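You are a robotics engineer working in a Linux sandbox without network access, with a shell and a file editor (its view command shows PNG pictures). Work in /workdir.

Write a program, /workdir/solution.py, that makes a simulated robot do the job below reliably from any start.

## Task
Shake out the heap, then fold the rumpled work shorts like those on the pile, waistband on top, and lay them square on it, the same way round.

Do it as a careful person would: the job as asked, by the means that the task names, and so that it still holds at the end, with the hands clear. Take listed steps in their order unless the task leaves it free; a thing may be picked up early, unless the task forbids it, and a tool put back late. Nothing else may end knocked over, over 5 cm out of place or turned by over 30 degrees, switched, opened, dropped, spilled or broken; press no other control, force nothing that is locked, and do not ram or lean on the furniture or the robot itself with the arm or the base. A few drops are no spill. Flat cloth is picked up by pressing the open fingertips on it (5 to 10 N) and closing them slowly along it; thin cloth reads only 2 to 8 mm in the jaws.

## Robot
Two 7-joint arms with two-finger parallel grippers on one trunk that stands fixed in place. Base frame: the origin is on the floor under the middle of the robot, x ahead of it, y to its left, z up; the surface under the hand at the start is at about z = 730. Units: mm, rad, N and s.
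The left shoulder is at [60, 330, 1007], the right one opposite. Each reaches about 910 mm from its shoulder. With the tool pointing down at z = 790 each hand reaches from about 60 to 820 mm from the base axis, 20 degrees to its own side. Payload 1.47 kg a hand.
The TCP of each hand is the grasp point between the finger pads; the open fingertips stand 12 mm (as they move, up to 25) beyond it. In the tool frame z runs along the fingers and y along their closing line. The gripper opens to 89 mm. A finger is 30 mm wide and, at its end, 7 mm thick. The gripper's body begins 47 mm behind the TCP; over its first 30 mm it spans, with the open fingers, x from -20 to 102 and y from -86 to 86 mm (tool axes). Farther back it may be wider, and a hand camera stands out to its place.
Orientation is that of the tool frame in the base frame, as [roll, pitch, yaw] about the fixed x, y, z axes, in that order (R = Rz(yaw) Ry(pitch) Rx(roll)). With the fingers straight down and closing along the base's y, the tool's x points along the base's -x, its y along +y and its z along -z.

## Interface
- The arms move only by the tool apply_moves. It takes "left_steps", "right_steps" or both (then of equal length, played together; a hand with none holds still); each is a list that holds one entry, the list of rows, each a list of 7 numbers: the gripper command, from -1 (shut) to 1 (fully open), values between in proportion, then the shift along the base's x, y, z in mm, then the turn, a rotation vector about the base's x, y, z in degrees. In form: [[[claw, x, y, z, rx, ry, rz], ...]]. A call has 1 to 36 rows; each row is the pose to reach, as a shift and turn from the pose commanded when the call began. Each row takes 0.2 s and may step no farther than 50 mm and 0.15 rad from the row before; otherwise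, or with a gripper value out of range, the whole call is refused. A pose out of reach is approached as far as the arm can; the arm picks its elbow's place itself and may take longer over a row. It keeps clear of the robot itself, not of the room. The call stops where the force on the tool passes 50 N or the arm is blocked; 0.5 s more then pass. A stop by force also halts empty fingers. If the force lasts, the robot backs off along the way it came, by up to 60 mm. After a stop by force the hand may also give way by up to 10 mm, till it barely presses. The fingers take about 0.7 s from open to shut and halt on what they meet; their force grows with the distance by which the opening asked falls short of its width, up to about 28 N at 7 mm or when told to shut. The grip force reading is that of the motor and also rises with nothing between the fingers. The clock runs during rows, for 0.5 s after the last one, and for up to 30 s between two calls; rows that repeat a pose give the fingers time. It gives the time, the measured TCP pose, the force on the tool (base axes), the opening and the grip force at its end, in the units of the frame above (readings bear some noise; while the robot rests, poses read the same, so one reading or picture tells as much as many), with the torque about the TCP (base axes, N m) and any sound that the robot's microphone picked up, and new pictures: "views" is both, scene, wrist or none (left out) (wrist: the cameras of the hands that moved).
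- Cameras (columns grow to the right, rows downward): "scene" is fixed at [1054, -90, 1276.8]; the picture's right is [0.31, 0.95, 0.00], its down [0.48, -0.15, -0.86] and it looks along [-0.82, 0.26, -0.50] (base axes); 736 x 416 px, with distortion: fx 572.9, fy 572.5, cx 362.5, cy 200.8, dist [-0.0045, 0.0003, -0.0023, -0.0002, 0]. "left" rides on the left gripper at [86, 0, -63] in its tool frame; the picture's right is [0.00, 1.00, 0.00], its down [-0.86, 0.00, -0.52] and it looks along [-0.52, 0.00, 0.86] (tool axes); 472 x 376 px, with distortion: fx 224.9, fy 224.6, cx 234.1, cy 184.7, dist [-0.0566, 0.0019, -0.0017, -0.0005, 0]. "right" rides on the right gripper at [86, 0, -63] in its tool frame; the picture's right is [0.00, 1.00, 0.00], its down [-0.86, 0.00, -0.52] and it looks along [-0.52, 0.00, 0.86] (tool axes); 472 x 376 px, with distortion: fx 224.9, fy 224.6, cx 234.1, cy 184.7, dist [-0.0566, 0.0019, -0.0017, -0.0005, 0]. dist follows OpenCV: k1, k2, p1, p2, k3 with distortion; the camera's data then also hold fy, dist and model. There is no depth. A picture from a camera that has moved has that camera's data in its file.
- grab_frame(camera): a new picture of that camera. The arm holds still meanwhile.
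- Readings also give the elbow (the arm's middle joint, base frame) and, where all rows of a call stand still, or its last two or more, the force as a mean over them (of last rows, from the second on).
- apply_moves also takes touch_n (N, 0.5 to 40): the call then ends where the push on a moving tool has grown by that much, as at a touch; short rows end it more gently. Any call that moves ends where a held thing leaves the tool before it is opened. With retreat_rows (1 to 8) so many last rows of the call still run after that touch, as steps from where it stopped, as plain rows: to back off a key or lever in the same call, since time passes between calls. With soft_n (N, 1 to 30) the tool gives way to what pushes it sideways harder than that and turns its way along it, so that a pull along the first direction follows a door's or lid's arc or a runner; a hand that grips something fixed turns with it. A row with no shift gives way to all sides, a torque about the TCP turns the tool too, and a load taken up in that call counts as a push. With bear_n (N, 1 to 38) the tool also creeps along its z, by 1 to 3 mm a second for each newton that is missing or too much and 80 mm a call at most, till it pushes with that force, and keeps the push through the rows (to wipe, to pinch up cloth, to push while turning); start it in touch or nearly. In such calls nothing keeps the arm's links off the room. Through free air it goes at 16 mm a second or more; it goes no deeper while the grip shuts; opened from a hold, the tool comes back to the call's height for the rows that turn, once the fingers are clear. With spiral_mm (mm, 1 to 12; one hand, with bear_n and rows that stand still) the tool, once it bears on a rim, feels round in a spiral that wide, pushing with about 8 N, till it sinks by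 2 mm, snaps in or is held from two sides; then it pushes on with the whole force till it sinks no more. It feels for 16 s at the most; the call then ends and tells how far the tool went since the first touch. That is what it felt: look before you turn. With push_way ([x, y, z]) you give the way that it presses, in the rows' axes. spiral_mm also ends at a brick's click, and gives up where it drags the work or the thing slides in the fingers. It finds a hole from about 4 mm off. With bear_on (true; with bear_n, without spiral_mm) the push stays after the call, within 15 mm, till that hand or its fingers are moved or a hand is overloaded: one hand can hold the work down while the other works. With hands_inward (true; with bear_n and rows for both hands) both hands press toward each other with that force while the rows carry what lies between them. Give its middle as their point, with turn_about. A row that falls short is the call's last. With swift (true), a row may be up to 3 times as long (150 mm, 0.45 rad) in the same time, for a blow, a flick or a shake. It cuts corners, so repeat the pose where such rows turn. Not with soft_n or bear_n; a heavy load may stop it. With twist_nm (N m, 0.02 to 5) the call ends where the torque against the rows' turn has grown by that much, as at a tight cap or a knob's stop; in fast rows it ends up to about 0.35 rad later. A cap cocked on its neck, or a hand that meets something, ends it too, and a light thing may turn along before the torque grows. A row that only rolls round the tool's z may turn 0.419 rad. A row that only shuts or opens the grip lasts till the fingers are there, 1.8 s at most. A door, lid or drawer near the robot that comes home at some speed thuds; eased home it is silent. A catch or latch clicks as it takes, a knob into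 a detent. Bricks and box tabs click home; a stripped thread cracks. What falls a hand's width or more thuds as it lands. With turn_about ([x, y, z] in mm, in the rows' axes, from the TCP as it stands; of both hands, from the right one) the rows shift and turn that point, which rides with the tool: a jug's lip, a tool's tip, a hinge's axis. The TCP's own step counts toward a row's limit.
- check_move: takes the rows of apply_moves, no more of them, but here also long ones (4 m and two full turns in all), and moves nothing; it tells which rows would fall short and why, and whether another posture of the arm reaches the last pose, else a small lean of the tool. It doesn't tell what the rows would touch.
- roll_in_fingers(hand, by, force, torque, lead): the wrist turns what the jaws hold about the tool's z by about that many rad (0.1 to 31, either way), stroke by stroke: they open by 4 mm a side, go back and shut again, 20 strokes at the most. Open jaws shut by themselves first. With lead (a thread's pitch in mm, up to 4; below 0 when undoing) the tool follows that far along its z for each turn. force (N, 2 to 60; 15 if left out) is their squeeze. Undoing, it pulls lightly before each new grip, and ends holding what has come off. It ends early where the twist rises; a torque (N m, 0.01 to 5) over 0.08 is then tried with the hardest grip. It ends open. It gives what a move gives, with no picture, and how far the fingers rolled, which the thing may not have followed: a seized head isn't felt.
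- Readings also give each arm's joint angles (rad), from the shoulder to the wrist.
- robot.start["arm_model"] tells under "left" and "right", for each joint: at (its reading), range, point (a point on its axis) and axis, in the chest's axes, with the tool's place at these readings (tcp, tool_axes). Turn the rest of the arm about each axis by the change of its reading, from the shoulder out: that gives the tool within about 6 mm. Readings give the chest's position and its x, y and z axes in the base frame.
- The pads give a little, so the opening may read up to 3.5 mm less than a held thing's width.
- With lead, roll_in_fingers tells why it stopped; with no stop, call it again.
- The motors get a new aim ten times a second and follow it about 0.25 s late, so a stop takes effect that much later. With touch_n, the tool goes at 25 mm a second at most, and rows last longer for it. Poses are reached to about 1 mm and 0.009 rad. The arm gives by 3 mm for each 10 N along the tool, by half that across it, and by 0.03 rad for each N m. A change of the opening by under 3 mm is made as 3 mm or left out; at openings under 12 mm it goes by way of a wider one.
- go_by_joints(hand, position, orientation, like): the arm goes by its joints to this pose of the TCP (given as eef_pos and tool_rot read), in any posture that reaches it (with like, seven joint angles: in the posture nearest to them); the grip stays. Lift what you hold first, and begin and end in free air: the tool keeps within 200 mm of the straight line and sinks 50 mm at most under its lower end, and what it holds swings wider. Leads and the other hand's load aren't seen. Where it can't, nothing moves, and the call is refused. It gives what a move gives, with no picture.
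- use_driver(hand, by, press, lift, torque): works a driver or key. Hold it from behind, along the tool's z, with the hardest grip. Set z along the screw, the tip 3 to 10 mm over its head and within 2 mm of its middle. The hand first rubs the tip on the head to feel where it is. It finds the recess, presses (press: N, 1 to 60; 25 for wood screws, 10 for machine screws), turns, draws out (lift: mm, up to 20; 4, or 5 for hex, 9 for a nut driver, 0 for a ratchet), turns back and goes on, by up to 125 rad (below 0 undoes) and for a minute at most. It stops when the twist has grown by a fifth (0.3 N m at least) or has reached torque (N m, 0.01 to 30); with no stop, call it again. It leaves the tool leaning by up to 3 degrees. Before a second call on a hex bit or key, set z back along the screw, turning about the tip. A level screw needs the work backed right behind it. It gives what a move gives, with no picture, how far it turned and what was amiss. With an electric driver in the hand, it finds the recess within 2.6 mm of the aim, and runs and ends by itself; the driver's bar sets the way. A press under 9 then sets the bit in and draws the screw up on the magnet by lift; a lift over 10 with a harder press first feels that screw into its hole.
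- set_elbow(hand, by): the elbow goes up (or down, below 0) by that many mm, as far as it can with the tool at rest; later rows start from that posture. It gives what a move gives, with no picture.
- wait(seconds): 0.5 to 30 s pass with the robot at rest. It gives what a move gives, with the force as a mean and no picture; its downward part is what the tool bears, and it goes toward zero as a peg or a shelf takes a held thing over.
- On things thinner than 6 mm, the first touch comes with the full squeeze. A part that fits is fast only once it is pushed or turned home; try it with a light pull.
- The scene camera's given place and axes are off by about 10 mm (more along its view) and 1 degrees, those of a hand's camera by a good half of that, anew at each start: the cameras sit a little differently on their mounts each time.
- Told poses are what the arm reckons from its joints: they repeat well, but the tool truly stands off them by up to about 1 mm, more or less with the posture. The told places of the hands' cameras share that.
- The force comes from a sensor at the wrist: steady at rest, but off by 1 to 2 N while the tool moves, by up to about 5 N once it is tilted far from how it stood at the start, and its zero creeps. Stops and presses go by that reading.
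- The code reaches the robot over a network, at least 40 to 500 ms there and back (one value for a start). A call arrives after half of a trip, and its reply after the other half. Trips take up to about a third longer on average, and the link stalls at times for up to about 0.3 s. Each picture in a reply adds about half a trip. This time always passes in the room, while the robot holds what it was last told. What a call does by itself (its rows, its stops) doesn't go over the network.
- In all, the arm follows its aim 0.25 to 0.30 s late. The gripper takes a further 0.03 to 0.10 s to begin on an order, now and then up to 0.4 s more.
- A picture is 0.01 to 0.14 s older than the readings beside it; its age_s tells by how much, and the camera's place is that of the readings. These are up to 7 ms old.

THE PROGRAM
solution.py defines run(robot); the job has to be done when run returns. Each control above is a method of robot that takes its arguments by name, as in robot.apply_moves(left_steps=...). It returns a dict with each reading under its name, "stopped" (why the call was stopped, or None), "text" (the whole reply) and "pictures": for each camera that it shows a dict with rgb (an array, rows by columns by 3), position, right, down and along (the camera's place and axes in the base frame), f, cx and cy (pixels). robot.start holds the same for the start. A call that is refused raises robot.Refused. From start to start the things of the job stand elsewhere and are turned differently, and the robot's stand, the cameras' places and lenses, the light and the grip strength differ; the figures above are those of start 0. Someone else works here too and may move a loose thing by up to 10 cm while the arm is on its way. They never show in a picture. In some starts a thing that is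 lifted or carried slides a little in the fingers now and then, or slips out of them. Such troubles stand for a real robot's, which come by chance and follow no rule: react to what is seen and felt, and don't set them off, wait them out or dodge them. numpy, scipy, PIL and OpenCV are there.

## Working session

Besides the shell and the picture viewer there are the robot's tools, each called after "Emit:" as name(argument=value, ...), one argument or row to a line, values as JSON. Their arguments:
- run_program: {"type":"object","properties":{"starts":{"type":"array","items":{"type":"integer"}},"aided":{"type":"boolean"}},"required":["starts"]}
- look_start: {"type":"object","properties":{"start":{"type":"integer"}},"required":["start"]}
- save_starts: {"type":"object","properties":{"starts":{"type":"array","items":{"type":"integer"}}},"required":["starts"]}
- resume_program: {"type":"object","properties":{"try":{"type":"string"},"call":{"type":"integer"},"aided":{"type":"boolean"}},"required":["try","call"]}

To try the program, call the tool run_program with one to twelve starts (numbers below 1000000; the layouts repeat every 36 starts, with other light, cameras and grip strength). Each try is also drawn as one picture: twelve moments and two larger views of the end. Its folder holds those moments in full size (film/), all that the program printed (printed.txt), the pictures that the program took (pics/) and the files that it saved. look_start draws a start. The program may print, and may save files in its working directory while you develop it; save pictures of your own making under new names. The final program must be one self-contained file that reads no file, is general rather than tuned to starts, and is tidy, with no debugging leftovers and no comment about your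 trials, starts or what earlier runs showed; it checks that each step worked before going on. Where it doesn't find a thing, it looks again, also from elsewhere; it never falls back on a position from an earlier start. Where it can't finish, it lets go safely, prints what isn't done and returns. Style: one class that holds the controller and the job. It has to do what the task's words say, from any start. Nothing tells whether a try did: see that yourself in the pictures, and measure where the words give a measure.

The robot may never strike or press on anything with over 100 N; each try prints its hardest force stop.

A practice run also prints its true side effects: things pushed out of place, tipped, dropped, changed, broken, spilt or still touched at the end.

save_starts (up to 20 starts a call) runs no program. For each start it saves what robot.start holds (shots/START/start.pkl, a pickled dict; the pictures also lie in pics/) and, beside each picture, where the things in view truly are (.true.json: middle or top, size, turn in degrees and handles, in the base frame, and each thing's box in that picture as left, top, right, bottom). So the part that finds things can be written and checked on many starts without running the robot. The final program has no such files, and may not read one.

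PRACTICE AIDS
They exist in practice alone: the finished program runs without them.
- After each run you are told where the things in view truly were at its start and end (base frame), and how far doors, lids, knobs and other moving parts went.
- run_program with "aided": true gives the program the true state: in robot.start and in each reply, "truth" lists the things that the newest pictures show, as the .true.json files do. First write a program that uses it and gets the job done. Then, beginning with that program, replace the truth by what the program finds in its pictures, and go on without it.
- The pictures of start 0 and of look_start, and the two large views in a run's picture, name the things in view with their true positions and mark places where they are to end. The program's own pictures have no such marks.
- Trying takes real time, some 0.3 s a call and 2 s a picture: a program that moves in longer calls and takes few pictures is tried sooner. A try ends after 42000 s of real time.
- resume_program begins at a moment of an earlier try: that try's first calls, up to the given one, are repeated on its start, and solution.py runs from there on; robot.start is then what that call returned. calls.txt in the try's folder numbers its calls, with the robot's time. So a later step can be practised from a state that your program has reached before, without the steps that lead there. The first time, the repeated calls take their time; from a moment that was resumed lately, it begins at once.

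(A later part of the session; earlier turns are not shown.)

```bash
cd /workdir && sed -n 1,420p core.py
```

```text
"""Shakes out a heap of shorts, folds them like those on the pile and lays them on it."""
import cv2
import numpy as np
from scipy import ndimage
from scipy.optimize import least_squares
from scipy.spatial.transform import Rotation

HANDS = ("left", "right")
SIDES = (("left", 1), ("right", -1))
CRAMPED = {"left": 240.0, "right": 340.0}     # least mm from shoulder to wrist; nearer, the elbow swings out
DOWN = np.diag([1.0, -1.0, -1.0])
CELL = 2.0                                    # mm per cell of the map of the table
MAP_X, MAP_Y = np.arange(140, 1020, CELL), np.arange(-260, 1000, CELL)
GRID = np.stack(np.meshgrid(MAP_X, MAP_Y, indexing="ij"), -1)
OPEN, SHUT = 1.0, -1.0
TABLE_NEAR = 225.0
BOARD_HALF, BOARD_TOP, PILE_TOP = 180.0, 12.0, 44.0
HOLD_AT, HOLD_WIDTH = 247.0, 266.0            # mm from the waist's edge to the grips at the cross fold; width there
OVERHANG = 27.0                               # mm that the side seams must stand over the table's edge there
LAY_OVERHANG, SLANT = 23.0, -7.0              # the spread shorts lie aslant, with their side seam along that edge
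NEAR_SPOT = np.array([450.0, 425.0, -12.0])   # where both hands reach the pile
INSET = 26.0                                  # mm from the centre fold to the left hand's grip
TAB_WAY, TAB_SHORT = 157.0, -6.0              # the hem corner's pinch: its direction, and mm that it is laid short
SLACK = 50.0                                  # mm that the seam between the hands sags by while the leg is turned over
SKEW = 0.5                                    # degrees by which the cross fold is off square, so that the hems show
ROUNDS, PATIENCE = 40, 1300.0                 # most steps, and most seconds, to spend on the shorts
# Outlines in mm. HALF and FLAT: x from the waist's edge (0) to the hems, y from the centre line.
HALF = np.array([(0, 0), (0, 187), (-40, 193), (-70, 207), (-150, 238), (-254, 265), (-350, 287), (-425, 295),
                 (-473, 294), (-467, 42), (-330, 23), (-290, 15), (-283, 0)], float) * [1, -1]
FLAT = np.vstack([HALF[1:], HALF[-2:0:-1] * [1, -1]])
# PACKET: from the middle of folded shorts, x toward the waistband and y toward the centre fold.
PACKET = np.array([(135, 153), (133, -35), (93, -37), (64, -53), (64, -129), (52, -131), (52, -146), (-25, -142),
                   (-105, -129), (-133, -116), (-133, 153)], float)


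class Unfinished(Exception):
    """The job can't be finished."""


class Slipped(Exception):
    """The cloth has left a hand that carried it."""


def unit(v):
    v = np.asarray(v, float)
    return v / max(np.linalg.norm(v), 1e-9)


def heading(v):
    return float(np.degrees(np.arctan2(v[1], v[0])))


def toward(angle):
    return np.array([np.cos(np.radians(angle)), np.sin(np.radians(angle))])


def wrap(angle, period=360.0):
    return (angle + period / 2) % period - period / 2


def cells(points):
    """Row and column in the map of points on the table."""
    return (np.asarray(points, float)[..., :2] - GRID[0, 0]) / CELL


def fill(polygon):
    mask = np.zeros(GRID.shape[:2], np.uint8)
    cv2.fillPoly(mask, [np.round(cells(polygon)[:, ::-1] * 16).astype(np.int32)], 1, shift=4)
    return mask > 0


def outline(mask):
    rims = cv2.findContours(mask.astype(np.uint8), cv2.RETR_EXTERNAL, cv2.CHAIN_APPROX_NONE)[0]
    return max(rims, key=len)[:, 0, ::-1] * CELL + GRID[0, 0]


def placed(points, place):
    """Points of an outline on the table; place is [x, y, turn in degrees]."""
    c, s = toward(place[2])
    return np.asarray(points, float) @ [[c, s], [-s, c]] + place[:2]


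def spaced(polygon, step):
    polygon = np.vstack([polygon, polygon[:1]])
    way = np.r_[0, np.cumsum(np.linalg.norm(np.diff(polygon, axis=0), axis=1))]
    return np.column_stack([np.interp(np.arange(0, way[-1], step), way, c) for c in polygon.T])


def distance_to(mask):
    """A function that gives how far points lie outside a silhouette (below 0 inside)."""
    field = (ndimage.distance_transform_edt(~mask) - ndimage.distance_transform_edt(mask)) * CELL
    field -= np.sign(field) * CELL / 2
    return lambda points: ndimage.map_coordinates(field, cells(np.atleast_2d(points)).T, order=1, mode="nearest")


def fit(shape, mask, turns, edge=-np.inf):
    """Lays an outline on a silhouette; returns its place and how far its points on the table lie outside."""
    points, distance, middle = spaced(shape, 10), distance_to(mask), GRID[mask].mean(0)
    tries = []
    for turn in turns:
        place = np.r_[middle - placed(points.mean(0), [0, 0, turn]), turn]
        for _ in range(3):
            kept = points[placed(points, place)[:, 1] > edge + 12]
            result = least_squares(lambda p: distance(placed(kept, p)), place,
                                   loss="cauchy", f_scale=5, x_scale=[1, 1, 0.25])
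            place = result.x
        tries.append(result)
    best = min(tries, key=lambda result: result.cost)
    return best.x, best.fun


def smooth_rim(mask, step=4.0):
    """Evenly spaced points counter-clockwise round a silhouette."""
    rim = ndimage.gaussian_filter1d(outline(mask), 1.5, axis=0, mode="wrap")
    if cv2.contourArea(rim.astype(np.float32), True) < 0:
        rim = rim[::-1]
    return spaced(rim, step)


def bends(rim, reach=7):
    """How sharply a rim turns at each point (degrees, convex above 0), and the way out there."""
    before, after = rim - np.roll(rim, reach, 0), np.roll(rim, -reach, 0) - rim
    first = np.degrees(np.arctan2(before[:, 1], before[:, 0]))
    turn = wrap(np.degrees(np.arctan2(after[:, 1], after[:, 0])) - first)
    return turn, toward(first + turn / 2 - 90).T


def way_through(mask, a, b):
    """The length of the shortest way between two points that stays in a silhouette, with one bend at the most."""
    distance = distance_to(mask)
    via = np.vstack([a, smooth_rim(mask, 10)])
    parts = np.linspace(0, 1, 30)[:, None, None]
    ways = np.concatenate([end + (via - end) * parts for end in (a, b)])
    outside = distance(ways.reshape(-1, 2)).reshape(-1, len(via)).max(0)
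    lengths = np.linalg.norm(via - a, axis=1) + np.linalg.norm(via - b, axis=1)
    return lengths[np.argmin(lengths + 10 * np.maximum(outside, 8))]


class ShortsFolder:
    def __init__(self, robot):
        self.robot = robot
        self.reading = robot.start
        self.model = robot.start["arm_model"]
        self.shoulder = {h: np.add(self.model[h]["point"][0], robot.start["chest position"]) for h in HANDS}
        self.table = 730.0
        self.edge = None
        self.mount = {h: np.zeros(6) for h in HANDS}
        self.pose = {h: np.r_[self.measured(h), OPEN] for h in HANDS}
        self.pile = None
        self.pile_shape = PACKET
        self.home = None
        self.pictures = []
        self.holding = set()
        self.released = []
        self.held_twice = []
        self.history = []

    # ---- Motion. A pose is [x, y, z, yaw, lean x, lean y, grip], its angles in degrees. ----

    @staticmethod
    def rotation(pose):
        lean = Rotation.from_rotvec([-pose[5], pose[4], 0], degrees=True).inv()
        return (lean * Rotation.from_euler("z", pose[3], degrees=True)).as_matrix() @ DOWN

    def measured(self, hand):
        place = np.array(self.reading[hand + "_eef_pos"], float)
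        axes = Rotation.from_euler("xyz", self.reading[hand + "_tool_rot"]).as_matrix()
        lean = unit(axes[:2, 2]) * np.degrees(np.arccos(np.clip(-axes[2, 2], -1, 1)))
        upright = self.rotation(np.r_[place, 0, lean]).T @ axes
        roll = np.degrees(self.reading[hand + "_joint angles"][6]) * (1 if hand == "left" else -1)
        guess = heading(place - self.shoulder[hand]) + roll
        return np.r_[place, guess + wrap(-heading(upright[:, 0]) - guess), lean]

    def wrist_of(self, hand, pose):
        along = self.rotation(pose)[:, 2]
        out = unit(np.r_[(pose[:3] - self.shoulder[hand])[:2], 0])
        return pose[:3] - 247 * along - 76 * unit(np.cross(np.cross(out, [0, 0, 1]), along))

    def stretch_of(self, hand, pose):
        return np.linalg.norm(self.wrist_of(hand, pose) - self.shoulder[hand])

    def clearance(self, poses):
        """The least gap between the two arms, each taken as a chain of balls."""
        balls = []
        for hand, pose in poses.items():
            shoulder, wrist, axes = self.shoulder[hand], self.wrist_of(hand, pose), self.rotation(pose)
            span, way = min(np.linalg.norm(wrist - shoulder), 648), unit(wrist - shoulder)
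            ahead = (298 ** 2 - 351 ** 2 + span ** 2) / (2 * span)
            elbow = shoulder + ahead * way + np.sqrt(298 ** 2 - ahead ** 2) * unit([0, 0, 1] - way[2] * way)
            chain = np.vstack([np.linspace(a, b, 6) for a, b in (
                (shoulder, elbow), (elbow, wrist), (pose[:3] - 247 * axes[:, 2], pose[:3] - 120 * axes[:, 2]))])
            hand_balls = pose[:3] + np.array([(0, 45, -65), (0, -45, -65), (100, 0, -75)]) @ axes.T
            balls.append((np.vstack([chain, hand_balls]), np.r_[np.full(len(chain), 50), 38, 38, 38]))
        (a, size_a), (b, size_b) = balls
        return (np.linalg.norm(a[:, None] - b, axis=2) - size_a[:, None] - size_b).min()

    def at(self, hand, place, yaw=None, grip=None, way=None):
        """A pose that leans (along way, else along the arm) no more than the arm needs to reach it with ease."""
        now = self.pose[hand]
        pose = np.r_[place, now[3] if yaw is None else yaw, 0, 0, now[6] if grip is None else grip]
        out = unit((pose[:3] - self.shoulder[hand])[:2]) if way is None else way
        options = []
        for lean in np.arange(-30, 1, 2.0) if self.stretch_of(hand, pose) < CRAMPED[hand] else np.arange(0, 92, 2.0):
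            pose[4:6] = lean * out
            span = self.stretch_of(hand, pose)
            options.append((max(span - 615, 0) + max(CRAMPED[hand] - span, 0) + 0.3 * abs(lean), lean))
        pose[4:6] = min(options)[1] * out
        return pose

    def play(self, rows, **options):
        """Plays rows {hand: pose} in one call. Returns False if the call was stopped."""
        steps = {}
        for hand in rows[0]:
            start, back = self.pose[hand], self.rotation(self.pose[hand]).T
            steps[hand + "_steps"] = [[
                [float(np.clip(pose[6], -1, 1)), *(pose[:3] - start[:3]).tolist(),
                 *Rotation.from_matrix(self.rotation(pose) @ back).as_rotvec(degrees=True).tolist()]
                for pose in (row[hand] for row in rows)]]
        self.reading = self.robot.apply_moves(**steps, **options)
        stopped, text = self.reading["stopped"], self.reading["text"]
        for hand, pose in rows[-1].items():
            self.pose[hand], real = pose.copy(), self.measured(hand)
            if stopped or "out of reach" in text or "bear_n" in options or np.linalg.norm(real[:3] - pose[:3]) > 8:
                self.pose[hand][:6] = real
        if "right" in rows[0] and self.reading["right_elbow"][1] < -440:
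            self.reading = dict(self.robot.set_elbow(hand="right", by=300), pictures=self.reading.get("pictures"))
        self.holding = {h for h in self.holding if self.pose[h][6] == SHUT}
        lost = {h for h in self.holding if not self.holds(h) or f"({h} hand): the held thing left" in text}
        if lost:
            self.holding -= lost
            raise Slipped
        return not stopped

    def move(self, *legs, step=48.0, views="none", **options):
        """Goes through legs {hand: pose, "rows": least number of rows} on straight lines."""
        turn = 25.0 if options.get("swift") else 8.0
        now, rows = {h: self.pose[h] for h in HANDS if any(h in leg for leg in legs)}, []
        for leg in legs:
            change = {h: leg.get(h, now[h]) - now[h] for h in now}
            count = max(max(np.linalg.norm(d[:3]) / step, (abs(d[3]) + np.linalg.norm(d[4:6])) / turn)
                        for d in change.values())
            count = max(int(np.ceil(count - 1e-6)), leg.get("rows", 1))
            rows += [{h: now[h] + change[h] * (i + 1) / count for h in now} for i in range(count - 1)]
            now = {h: leg.get(h, now[h]) for h in now}
            rows.append(now)
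        if len(rows) <= 36:
            return self.play(rows, views=views, **options)
        return self.play(rows[:36], views="none", **options) and self.move(*rows[36:], step=step, views=views, **options)

    def shifted(self, hand, by=(0, 0, 0), grip=None):
        pose = self.pose[hand].copy()
        pose[:3] += by
        if grip is not None:
            pose[6] = grip
        return pose

    def rest_pose(self, hand):
        return self.at(hand, [480, 480, 1100] if hand == "left" else [480, -260, 1050], 0, OPEN)

    def straighten(self, hand):
        """Brings the elbow into the upright plane of the arm."""
        pose = self.pose[hand]
        side = 1 if hand == "left" else -1
        bearing = heading(pose[:3] - self.shoulder[hand])
        like = list(self.reading[hand + "_joint angles"])
        if abs(like[2]) < 0.35:
            return
        like[0], like[2], like[4] = -side * np.radians(bearing), 0.0, 0.0
        like[6] = side * np.radians(pose[3] - bearing)
        try:
            self.reading = self.robot.go_by_joints(
                hand=hand, position=pose[:3].tolist(), like=[float(q) for q in like],
                orientation=Rotation.from_matrix(self.rotation(pose)).as_euler("xyz").tolist())
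        except self.robot.Refused:
            return
        self.pose[hand][:6] = self.measured(hand)

    def rest(self):
        self.move({h: self.rest_pose(h) for h in HANDS})
        for hand in HANDS:
            self.straighten(hand)

    # ---- Cameras ----

    def eye(self, place, yaw=0.0, lean=(25, 0)):
        """The pose that puts the hand's camera at this place."""
        pose = np.r_[place, yaw, lean, OPEN]
        pose[:3] -= self.rotation(pose) @ [86, 0, -63]
        return pose

    def look(self, **poses):
        self.move(poses, {"rows": 2}, views="wrist")
        pictures = self.reading.get("pictures") or {}
        return {h: dict(pictures[h] if h in pictures else self.robot.grab_frame(camera=h)["pictures"][h], hand=h)
                for h in poses}

    def frame(self, picture, mount=None):
        """The camera's true place and axes."""
        mount = self.mount[picture["hand"]] if mount is None else mount
        axes = np.column_stack([picture["right"], picture["down"], picture["along"]])
        return picture["position"] + axes @ mount[:3], axes @ Rotation.from_rotvec(mount[3:] / 1000).as_matrix()

    def project(self, picture, points):
        place, axes = self.frame(picture)
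        local = (points - place) @ axes
        x, y = np.moveaxis(local[..., :2] / np.maximum(local[..., 2:], 1), -1, 0)
        k1, k2, p1, p2, k3 = picture["dist"]
        r2 = np.minimum(x * x + y * y, 4)
        gain = 1 + r2 * (k1 + r2 * (k2 + r2 * k3))
        u = picture["f"] * (x * gain + 2 * p1 * x * y + p2 * (r2 + 2 * x * x)) + picture["cx"]
        v = picture["fy"] * (y * gain + p1 * (r2 + 2 * y * y) + 2 * p2 * x * y) + picture["cy"]
        return u.astype(np.float32), v.astype(np.float32)

    @staticmethod
    def clear_of_fingers(picture):
        height, width = picture["rgb"].shape[:2]
        mask = np.zeros((height, width), np.uint8)
        mask[2:int(0.53 * height), 2:-2] = 255
        mask[2:int(0.86 * height), int(0.39 * width):int(0.61 * width)] = 255
        return mask

    def calibrate(self, pictures):
        """Finds how a camera sits on its mount from features seen in several of its pictures.

        Returns the places of those features."""
        sift, found = cv2.SIFT_create(contrastThreshold=0.008), []
        for pic in pictures:
            grey = cv2.createCLAHE(2.0, (4, 4)).apply(cv2.cvtColor(pic["rgb"], cv2.COLOR_RGB2GRAY))
            keys, marks = sift.detectAndCompute(grey, self.clear_of_fingers(pic))
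            if len(keys) < 2:
                return np.zeros((0, 3))
            lens = np.array([[pic["f"], 0, pic["cx"]], [0, pic["fy"], pic["cy"]], [0, 0, 1]])
            flat = cv2.undistortPoints(np.array([[k.pt] for k in keys]), lens, np.array(pic["dist"], float))
            found.append((np.c_[flat[:, 0], np.ones(len(keys))], marks))
        pairs = np.array([(i, j, *found[i][0][a.queryIdx], *found[j][0][a.trainIdx])
                          for i in range(len(found)) for j in range(i)
                          for a, b in cv2.BFMatcher().knnMatch(found[i][1], found[j][1], k=2)
                          if a.distance < 0.8 * b.distance])
        if len(pairs) < 20:
            return np.zeros((0, 3))

        def cross(mount, pairs):
            places, axes = map(np.array, zip(*(self.frame(pic, mount) for pic in pictures)))
            i, j = pairs[:, :2].astype(int).T
            a, b = np.einsum("nij,nj->ni", axes[i], pairs[:, 2:5]), np.einsum("nij,nj->ni", axes[j], pairs[:, 5:])
            normal, base = np.cross(a, b), places[j] - places[i]
            size = (normal ** 2).sum(1) + 1e-12
            far_a, far_b = ((np.cross(base, d) * normal).sum(1) / size for d in (b, a))
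            miss = (base * normal).sum(1) / np.sqrt(size) / np.hypot(far_a, far_b) * pictures[0]["f"]
            return miss, places[i] + a * far_a[:, None], np.minimum(far_a, far_b)

        mount = np.zeros(6)
        for limit in (12, 3, 1.2):
            miss, points, far = cross(mount, pairs)
            good = (abs(miss) < limit) & (far > 150) & (points[:, 2] > -100)
            mount = least_squares(lambda m: np.r_[cross(m, pairs[good])[0], m / 20], mount,
                                  loss="cauchy", f_scale=limit / 3).x
        self.mount[pictures[0]["hand"]] = mount
        return cross(mount, pairs[good])[1]

    def top_view(self, picture, height):
        """The picture's colours on a level plane over the map, and where it shows them."""
        u, v = self.project(picture, np.dstack([GRID, np.full(GRID.shape[:2], height)]))
        colour = cv2.remap(picture["rgb"].astype(np.float32), u, v, cv2.INTER_LINEAR)
        return colour, cv2.remap(self.clear_of_fingers(picture), u, v, cv2.INTER_NEAREST) > 0

    @staticmethod
    def blueness(colour):
        return np.log((colour[..., 2] + 6) / (colour[..., 0] + 6))

    def cloth_map(self, pictures, height, skip_pile=True):
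        """The cells in which every picture that shows them shows cloth."""
        least = np.full(GRID.shape[:2], np.inf)
        for pic in pictures:
            colour, shown = self.top_view(pic, height)
            if skip_pile:
                place = self.frame(pic)[0]
                rim = placed(PACKET, self.pile)
                shadow = np.vstack([place[:2] + (rim - place[:2]) * (place[2] - height) / (place[2] - z)
                                    for z in (self.table + 10, self.table + 48)])
                hull = cv2.convexHull(shadow.astype(np.float32))[:, 0]
                shown &= ~ndimage.binary_dilation(fill(hull), iterations=3)
            value = self.blueness(cv2.GaussianBlur(colour, (0, 0), 0.8)) - self.blue_level(pic)
            least = np.where(shown, np.minimum(least, value), least)
        return ndimage.binary_opening(np.isfinite(least) & (least > 0), iterations=2)

    def blue_level(self, picture):
        """The blueness that parts the cloth from the wood in this picture."""
        colour, shown = self.top_view(picture, self.table)
        values = self.blueness(colour)[shown & (GRID[..., 0] > 240) & (GRID[..., 1] > -60)]
        wood, cloth = np.percentile(values, [10, 99])
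        for _ in range(3):
            middle = (wood + cloth) / 2
            wood, cloth = np.median(values[values <= middle]), np.median(values[values >= middle])
        return wood + max(0.6 * (cloth - wood), 0.4)

    @staticmethod
    def blobs(mask, least=4000):
        labels, count = ndimage.label(mask)
        parts = [labels == i + 1 for i in range(count)]
        parts = [ndimage.binary_fill_holes(p) for p in parts if p.sum() * CELL ** 2 > least]
        return sorted(parts, key=np.sum, reverse=True)

    def get_bearings(self):
        """Calibrates both hand cameras and finds the table's height and the pile."""
        self.move({h: self.at(h, [self.pose[h][0], 400 if h == "left" else -180, 1080]) for h in HANDS})
        self.rest()
        views = [self.look(left=self.eye(*a), right=self.eye(*b)) for a, b in (
            (([560, 620, 1180], 0, (25, 0)), ([560, -20, 1180], 20, (18, 15))),
            (([540, 640, 1100], 60, (20, 5)), ([540, -20, 1100], 80, (10, 25))),
            (([620, 440, 1150], -60, (10, -10)), ([580, -20, 1130], -30, (12, 5))),
            (([700, 520, 1100], 0, (0, 5)), ([680, -80, 1100], 20, (-5, 20))),
            (([580, 380, 1200], -10, (35, 5)), ([580, -150, 1150], 30, (25, 30))))]
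        points = np.vstack([self.calibrate([v[h] for v in views]) for h in HANDS])
        near = points[(points[:, 0] > 260) & (points[:, 1] > -50) & (abs(points[:, 2] - self.table) < 25), 2]
        if len(near) >= 5:
            likeliest = max(near, key=lambda z: (abs(near - z) < 3).sum())
            self.table = float(np.median(near[abs(near - likeliest) < 4]))
        self.rest()
        self.find_pile()
```

```bash
cd /workdir && sed -n 420,800p core.py
```

```text
        self.find_pile()
        self.home = self.pile.copy()

    def view_pile(self, height):
        """The silhouettes of the pile and of other cloth in view; it is looked for near, then farther off."""
        middle = np.array([540.0, 620.0]) if self.pile is None else self.pile[:2]
        for shift in ((0, 0), (0, 120), (0, -120)):
            self.pictures = [self.look(left=self.eye([*(middle + shift + aside), self.table + 450], 0, lean))["left"]
                             for aside, lean in (((0, 40), (22, 0)), ((110, -60), (8, 10)))]
            parts = self.blobs(self.cloth_map(self.pictures, self.table + height, skip_pile=False), 30000)
            if parts:
                return sorted(parts, key=lambda part: -GRID[part][:, 1].mean())
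        raise Unfinished("the pile is not to be seen")

    def find_pile(self):
        """Finds where the pile lies and how it is turned, unless its outline is unclear."""
        mask = self.view_pile(PILE_TOP + (-6 if self.pile_shape is PACKET else 14))[0]
        place, misfit = fit(self.pile_shape, mask, range(-45, 46, 15))
        if self.pile is None or np.percentile(abs(misfit), 75) < 7:
            self.pile = place

    def floor(self, point):
        """The height of what lies under the cloth at this point: table, board or pile."""
        u, v = placed(point - self.pile[:2], [0, 0, -self.pile[2]])
        if abs(u) < 160 and abs(v) < 180:
            return self.table + PILE_TOP
        return self.table + (BOARD_TOP if max(abs(u - 4), abs(v - 5)) < BOARD_HALF + 20 else 0)

    def free_width(self):
        """How far to the left the table is free of the board."""
        return placed(np.array([(1, -1), (-1, -1)]) * BOARD_HALF + (4, 5), self.pile)[:, 1].min()

    def find_edge(self):
        """The y of the table's right edge, as the sharpest line along x that all pictures agree on."""
        xs, ys = np.arange(260, 800, 6.0), np.arange(-180, 20, 1.0)
        points, scores = np.stack(np.broadcast_arrays(xs[:, None], ys, self.table), -1), []
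        for pic in self.pictures:
            u, v = self.project(pic, points)
            colour = np.log(cv2.remap(pic["rgb"].astype(np.float32), u, v, cv2.INTER_LINEAR) + 8)
            shown = cv2.remap(self.clear_of_fingers(pic), u, v, cv2.INTER_NEAREST).all(1)
            change = np.linalg.norm(ndimage.gaussian_filter1d(colour, 1.5, axis=1, order=1), axis=2)
            scores.append(np.median(change[shown], 0))
        return ys[np.argmax(np.min(scores, 0))]

    def survey(self):
        """Looks at the free part of the table from above. Returns the shorts' silhouette, or None."""
        self.move({h: self.at(h, np.r_[self.pose[h][:2], max(self.pose[h][2], self.table + 150)]) for h in HANDS})
        self.move({"right": self.rest_pose("right")})
        self.straighten("right")
        for views in ((([620, 180, 1230], (22, -5)), ([420, 180, 1230], (10, -5))),
                      (([720, 80, 1180], (30, -10)), ([520, 420, 1230], (15, 0)))):
            self.pictures = [self.look(left=self.eye(place, 0, lean))["left"] for place, lean in views]
            self.straighten("left")
            if self.edge is None:
                self.edge = self.find_edge()
            parts = self.blobs(self.cloth_map(self.pictures, self.table + 6), 12000)
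            if parts:
                return parts[0]
        return None

    def feel_table(self, mask):
        """Touches a bare spot of the table to learn its height."""
        spots = np.array([(x, y) for x in (320, 520, 700) for y in (40, 180, 320)], float)
        spot = spots[np.argmax(distance_to(mask)(spots))]
        low, high = (self.stance("left", spot, 0, 0, self.table + height, turns=[0])[0] for height in (-15, 25))
        self.move({"left": self.at("left", high[:3] + (0, 0, 150), 0, SHUT)}, {"left": high})
        if not self.move({"left": low}, step=2.5, touch_n=4):
            self.table = self.pose["left"][2] + 24 * self.rotation(self.pose["left"])[2, 2]
        self.move({"left": self.shifted("left", (0, 0, 170))})

    def trace_seam(self, start, along, inward, length, height):
        """Follows the thin dark line under the waistband, whose upper edge sets out from start.

        Returns how clear it is and its points."""
        steps, depths = np.arange(0, length, 4.0), np.arange(-20, 104, 2.0)
        points = start + steps[:, None, None] * along + depths[:, None] * inward
        dark = np.zeros((len(steps), len(depths) - 6))
        for pic in self.pictures:
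            u, v = self.project(pic, np.dstack([points, np.full(points.shape[:2], height)]))
            shade = cv2.remap(np.log(pic["rgb"].mean(2) + 5).astype(np.float32), u, v, cv2.INTER_CUBIC)
            shown = cv2.remap(self.clear_of_fingers(pic), u, v, cv2.INTER_NEAREST)[:, 3:-3] > 0
            line = np.minimum(shade[:, :-6], shade[:, 6:]) - shade[:, 3:-3] - 0.5 * abs(shade[:, :-6] - shade[:, 6:])
            dark = np.maximum(dark, shown * ndimage.median_filter(ndimage.maximum_filter1d(line, 2, axis=1), (5, 1)))
        score = np.clip(dark / 0.035, 0, 2) - 1
        score[0] -= 1e3 * (abs(depths[3:-3] - 42) > 14)
        for row, last in zip(score[1:], score):
            row += np.maximum(last, ndimage.maximum_filter1d(last, 3) - 1)
        end, depth = np.unravel_index(np.argmax(score), score.shape)
        seam = []
        for step in range(end, -1, -1):
            if seam:
                depth = np.argmax(score[step] - np.abs(np.arange(score.shape[1]) - depth) ** 10.0)
            seam.insert(0, points[step, depth + 3])
        return score.max(), np.array(seam)

    @staticmethod
    def tips(rim):
        """Indices of a rim's convex corners."""
        turn = bends(rim)[0]
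        return np.flatnonzero((turn > 30) & (turn == ndimage.maximum_filter1d(turn, 13, mode="wrap")))

    def waistband(self, mask):
        """The waistband's upper edge, from a corner on as far as it shows: (points, way inward, whether whole)."""
        rim, distance = smooth_rim(mask), distance_to(mask)
        tips, options = self.tips(rim), [(18, None, None, False)]
        for tip in tips:
            for side in (1, -1):
                run = rim[(tip + side * np.arange(8, 38)) % len(rim)]
                along = unit(run[-1] - run[0])
                inward = side * np.array([-along[1], along[0]])
                if abs((run - run[0]) @ inward).max() > 12:
                    continue
                start = run.mean(0) + ((rim[tip] - run.mean(0)) @ along) * along
                score, seam = self.trace_seam(start, along, inward, 440, self.table + 8)
                if 45 < len(seam) < 105 and abs(distance(seam[14:36]) + 47).max() < 22:
                    edge = seam - 42 * inward
                    edge[0] = rim[tip]
                    last = min(rim[tips], key=lambda point: np.linalg.norm(point - edge[-1]))
                    whole = 322 < np.linalg.norm(last - edge[0]) < 410 and abs((last - edge[-1]) @ inward) < 32 \
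                        and np.linalg.norm(last - edge[-1]) < 90
                    if whole:
                        edge[-1] = last
                    options.append((score + 20 * whole, edge, inward, whole))
        return max(options, key=lambda option: option[0])[1:]

    # ---- Handling cloth ----

    def can_pinch(self, point, *fingers):
        """Whether a point lies on the table, with the open fingers (offsets from it) clear of the pile."""
        return point[0] > TABLE_NEAR + 20 and point[1] > self.edge + 20 \
            and all(self.floor(point + finger) < self.table + 20 for finger in (0, *fingers))

    def tipped(self, tip, yaw, lean=(0, 0), grip=SHUT):
        """The pose that has the middle of the fingertips at this place."""
        pose = np.r_[tip, yaw, lean, grip]
        pose[:3] -= (12 if grip == OPEN else 24) * self.rotation(pose)[:, 2]
        return pose

    def stance(self, hand, point, yaw, slack=60, height=None, grip=SHUT, turns=range(-3, 4), least_lean=-20):
        """A pose with both fingertips level on a point, as near the yaw or its opposite as the arm can; its cost."""
        bearing = heading(point - self.shoulder[hand][:2])
        height = self.floor(point) if height is None else height
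        options = [(1e4, None)]
        for off in np.arange(-slack, slack + 1, 7.5):
            for turn in yaw + off + 180 * np.array(turns):
                for lean in np.arange(least_lean, 46, 5.0) if abs(turn - bearing) < 150 else ():
                    pose = self.tipped([*point, height + 12 * abs(toward(lean)[1])], turn, lean * toward(turn), grip)
                    span = self.stretch_of(hand, pose)
                    if span < 640:
                        options.append((0.5 * abs(off) + 0.6 * abs(lean) + 0.05 * abs(turn - bearing)
                                        + max(span - 625, 0) + 0.5 * max(CRAMPED[hand] - span, 0), pose))
        return min(options, key=lambda option: option[0])[::-1]

    def closing_way(self, pose, out):
        """The level direction of the closing line, on the side of out; zero where it runs across that."""
        way = self.rotation(pose)[:2, 1]
        share = 0 if out is None else way @ out
        return np.r_[way * np.sign(share) * (abs(share) > 0.5), 0]

    def pinch(self, poses, outs=None, opening=60.0, clear=100.0, press=7.0):
        """Presses the open fingers on the cloth, shuts them and lifts a little. Returns True if all hands hold it.

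        With ways out of the cloth, the inner finger stays at the pose and the outer one comes to it."""
        slide = {h: self.closing_way(p, outs and outs[h]) * opening / 2 for h, p in poses.items()}

        def over(height):
            return {h: np.r_[p[:3] + slide[h] + (0, 0, height), p[3:6], opening / 44.5 - 1] for h, p in poses.items()}
        high = {h: self.at(h, p[:3] + [0, 0, 60], p[3], p[6]) for h, p in over(clear).items()}
        self.move(high, over(clear))
        idle = self.pushes(poses)
        press += max(idle.mean(), 0)
        if self.move(over(12)):
            for _ in range(4):
                self.move({h: self.shifted(h) for h in poses}, {"rows": 3}, bear_n=press)
                if (self.pushes(poses) - idle).min() > 2.5:
                    break
            shut = {h: self.shifted(h, -slide[h], SHUT) for h in poses}
            for _ in range(2):
                if self.move(dict(shut, rows=5), {"rows": 2}, bear_n=press):
                    break
            self.move({h: self.shifted(h, (0, 0, 25)) for h in poses})
            if self.holds(*poses):
                self.holding = set(poses)
                return True
        self.let_go(poses)
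        return False

    def pushes(self, hands):
        """The force that each hand reads against its fingertips."""
        return np.array([-self.rotation(self.pose[h])[:, 2] @ self.reading[h + "_wrist_force"] for h in hands])

    def holds(self, *hands):
        return all(self.pose[h][6] == SHUT and self.reading[h + "_width"] > 0.8 for h in hands)

    def let_go(self, hands):
        """Opens the fingers, draws them back and lifts the hands clear."""
        self.holding -= set(hands)
        self.released = [self.pose[h][:2] for h in hands]
        back = {h: self.shifted(h, -60 * self.rotation(self.pose[h])[:, 2], 0.0) for h in hands}
        self.move(dict({h: self.shifted(h, grip=0.0) for h in hands}, rows=2), {"rows": 1})
        self.move(back, {h: self.at(h, np.r_[p[:2], max(p[2], self.table + 200)], grip=0.0) for h, p in back.items()})

    def smooth_out(self, outs, opening=45.0, press=3.0):
        """Lets go at the table, the outer finger of each hand stroking the pinched edge out of its pleat."""
        slide = {h: self.closing_way(self.pose[h], out) * opening / 2 for h, out in outs.items()}
        press += max(self.pushes(outs).mean(), 0)
        self.move({h: self.shifted(h) for h in outs}, {"rows": 1}, bear_n=press)
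        self.move(dict({h: self.shifted(h, slide[h], opening / 44.5 - 1) for h in outs}, rows=4), {"rows": 1},
                  bear_n=press)
        self.released = [self.pose[h][:2] for h in outs]
        self.move({h: self.shifted(h, (0, 0, 8)) for h in outs}, {"rows": 2},
                  {h: self.shifted(h, (0, 0, 50)) for h in outs})

    def shake(self, hands, size=110):
        """Shakes what the hands hold up and down and to and fro."""
        legs = [{h: self.shifted(h, size * np.array(by)) for h in hands}
                for by in ((0, 0, -1), (0, 0, 0), (0, 0, -1), (0, 0, 0), (0.55, 0, -0.2), (-0.3, 0, 0), (0, 0, 0))]
        self.move(*legs, {"rows": 2}, step=140, swift=True)

    def carry(self, *stations, step=48.0, way=None, **options):
        """Moves through stations {hand: (place, yaw)}, leaning the hands on the way as their reach asks."""
        now = {h: self.pose[h][:4] for h in stations[0]}
        legs = []
        for station in stations:
            goal = {h: np.r_[place, now[h][3] if yaw is None else yaw] for h, (place, yaw) in station.items()}
            count = int(np.ceil(max(np.linalg.norm((goal[h] - now[h])[:3]) for h in now) / (2.9 * step) + 1e-6))
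            for i in range(count):
                between = {h: now[h] + (goal[h] - now[h]) * (i + 1) / count for h in now}
                legs.append({h: self.at(h, p[:3], p[3], way=way) for h, p in between.items()})
            now = goal
        return self.move(*legs, step=step, **options)

    # ---- The board under the pile ----

    def plan_push(self, way, length, turn, aside, mask):
        """Poses of the left hand for a push at aside mm from an edge's middle, or None if it can't be made."""
        start = np.r_[placed([4, 5], self.pile), self.pile[2] + way]

        def station(part, gap=0.0):
            angle = turn * part
            middle = start[:2] + length * part * np.sinc(angle / 360) * toward(start[2] + angle / 2)
            return placed([-BOARD_HALF - 14 - gap, aside], [*middle, start[2] + angle]), start[2] + angle

        stations = [station(0, 24)] + [station(part) for part in np.linspace(0, 1, int(length / 60) + 2)]
        stations.append(station(1, 12))
        point, angle = stations[0]
        if mask is not None and distance_to(mask)(placed([(0, -50), (0, 50)], [*point, angle])).min() < 28:
            return None
        plans = [[self.stance("left", point, angle, 0, self.table + 4, OPEN, [k], -20 if k % 2 else 20)
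                  for point, angle in stations] for k in range(-3, 3)]
        poses, costs = zip(*min(plans, key=lambda plan: sum(cost for _, cost in plan)))
        return poses if sum(costs) < 1e4 else None

    def push_board(self, way, length, turn, mask):
        """Slides the board along one of its axes with the open left fingers, turning it on the way."""
        lever = -135 ** 2 * np.radians(1) / length        # mm off the middle for each degree of turn
        for aside in sorted(np.arange(-130, 131, 20.0), key=lambda aside: abs(aside - lever * turn)):
            forced = (aside - np.clip(aside - lever * turn, -30, 30)) / lever
            part = min(1, 14 / max(abs(forced - turn), 1))
            poses = self.plan_push(way, length * part, forced * part, aside, mask)
            if poses:
                break
        else:
            return False
        for back in (0, 22):
            start = poses[0] - np.r_[back * toward(self.pile[2] + way), np.zeros(5)]
            high, low = (start + [0, 0, height, 0, 0, 0, 0] for height in (130, 48))
            self.move({"left": self.at("left", high[:3] + [0, 0, 60], high[3], OPEN)}, {"left": high}, {"left": low})
            if self.move({"left": start}, touch_n=5) or self.pose["left"][2] < start[2] + 5:
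                if self.move(*({"left": pose} for pose in poses[1:]), step=20):
                    self.pile += part * np.r_[length * toward(self.pile[2] + way + forced * part / 2), forced]
                break
        self.move({"left": self.shifted("left", (0, 0, 130))})
        self.find_pile()
        return True

    def move_board(self, goal, tolerance, mask=None):
        """Slides the board till the pile lies at goal [x, y, turn]."""
        for _ in range(8):
            turn = goal[2] - self.pile[2]
            u, v = placed(goal[:2] - self.pile[:2], [0, 0, -self.pile[2] - turn / 2])
            if max(abs(u), abs(v)) < tolerance and abs(turn) < tolerance / 2.5:
                return True
            pushes = [(90 if v > 0 else -90, abs(v)), (0 if u > 0 else 180, abs(u))]
            pushes = [push for push in pushes if push[1] > tolerance] or [max(pushes, key=lambda push: push[1])]
            for way, length in pushes:
                share = turn * length / sum(push[1] for push in pushes)
                if self.push_board(way, max(length, abs(share) / 0.37), share, mask):
                    break
            else:
                return False
        return False

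    def check_pile(self):
        """Looks whether someone has moved the pile; the place where it belongs then moves with it."""
        before = self.pile
        self.find_pile()
        if np.linalg.norm((self.pile - before)[:2]) > 35:
            self.home += self.pile - before

    def has_room(self):
        return self.free_width() > self.edge + 545

    def make_room(self, mask=None):
        """Slides the board to the left if the spread shorts would reach it. Returns True if it pushed."""
        rim = spaced(placed(PACKET, self.pile), 10)
        if self.has_room() or mask is not None and distance_to(mask)(rim).min() < 30:
            return False
        length = max(self.edge + 775 - self.pile[1], 30)
        return self.push_board(90, length, np.clip(-self.pile[2], -0.3 * length, 0.3 * length), mask)

    # ---- Shaking out ----

    def tip_grips(self, mask):
        """Places to pinch at the silhouette's corners: (point, direction out of the cloth, sharpness)."""
        rim = smooth_rim(mask)
        turn, out = bends(rim)
        grips = []
        for index in self.tips(rim):
            for inset in (22, 35, 50, 70):
                point, across = rim[index] - inset * out[index], 30 * toward(heading(out[index]) + 90)
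                if self.can_pinch(point, across, -across):
                    grips.append((point, heading(out[index]), turn[index]))
                    break
        return grips

    def hang_by_one(self, mask):
        """Lifts the shorts by the corner that hung lowest, shakes them and draws them out over the table."""
        origin = self.released[0] if len(self.released) == 1 else GRID[mask].mean(0)
        options = [(1e3, None)]
        for point, out, sharpness in self.tip_grips(mask):
            pose, cost = self.stance("left", point, out)
            options.append((cost - np.linalg.norm(point - origin) - 0.2 * sharpness, pose))
        pose = min(options, key=lambda option: option[0])[1]
        if pose is None:
            inner = GRID[ndimage.binary_erosion(mask, iterations=12)]
            if len(inner):
                pose = self.stance("left", inner[np.argmin(np.linalg.norm(inner - (480, 180), axis=1))], 0, 90)[0]
        if pose is None:
            raise Unfinished("the shorts lie out of reach")
        if self.pinch({"left": pose}, opening=70, clear=140):
            self.shake_and_draw_out()

    def shake_and_draw_out(self):
        """Shakes what the left hand holds and draws it out over the table."""
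        side = np.clip(self.free_width() - 110, 110, 420)
        self.carry({"left": ([*self.pose["left"][:2], self.pose["left"][2] + 180], None)},
                   {"left": ([600, min(side, 200), self.table + 670], 0)})
        self.shake(["left"])
        self.carry({"left": ([800, side, self.table + 600], None)}, {"left": ([760, side - 30, self.table + 430], None)},
                   {"left": ([310, 50, self.table + 50], None)})
        self.let_go(["left"])

    def put_down(self):
        """Clears the empty hands away and lays what a hand still holds on the free part of the table."""
        empty = [h for h in HANDS if h not in self.holding]
        try:
            if empty:
                self.let_go(empty)
                self.move({h: self.rest_pose(h) for h in empty})
            self.released = []
            if len(self.holding) == 2:
                self.lay_toward_robot(np.linalg.norm((self.pose["left"] - self.pose["right"])[:2]))
            for hand in list(self.holding):
                rise = np.r_[self.pose[hand][:2], max(self.pose[hand][2], self.table + 400)]
                self.carry({hand: (rise, None)}, *({hand: ([x, 90, self.table + height], 20)}
                                                   for x, height in ((620, 560), (760, 440), (480, 60))))
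                self.let_go([hand])
        except Slipped:
            self.put_down()

    def plan_pair(self, points, yaws):
        """Plans a pinch at two points, the left hand's first: (cost, poses, swing that brings them abreast)."""
        swing = wrap(90 - heading(points[0] - points[1]))
        poses, cost = {}, 0.5 * abs(swing)
        for hand, point, yaw in zip(HANDS, points, yaws):
            poses[hand], price = self.stance(hand, point, wrap(yaw, 180))
            cost += price
        if cost < 1e3 and abs(swing) < 125 and self.clearance(poses) > 15:
            return cost, poses, swing
        return np.inf, None, None
```

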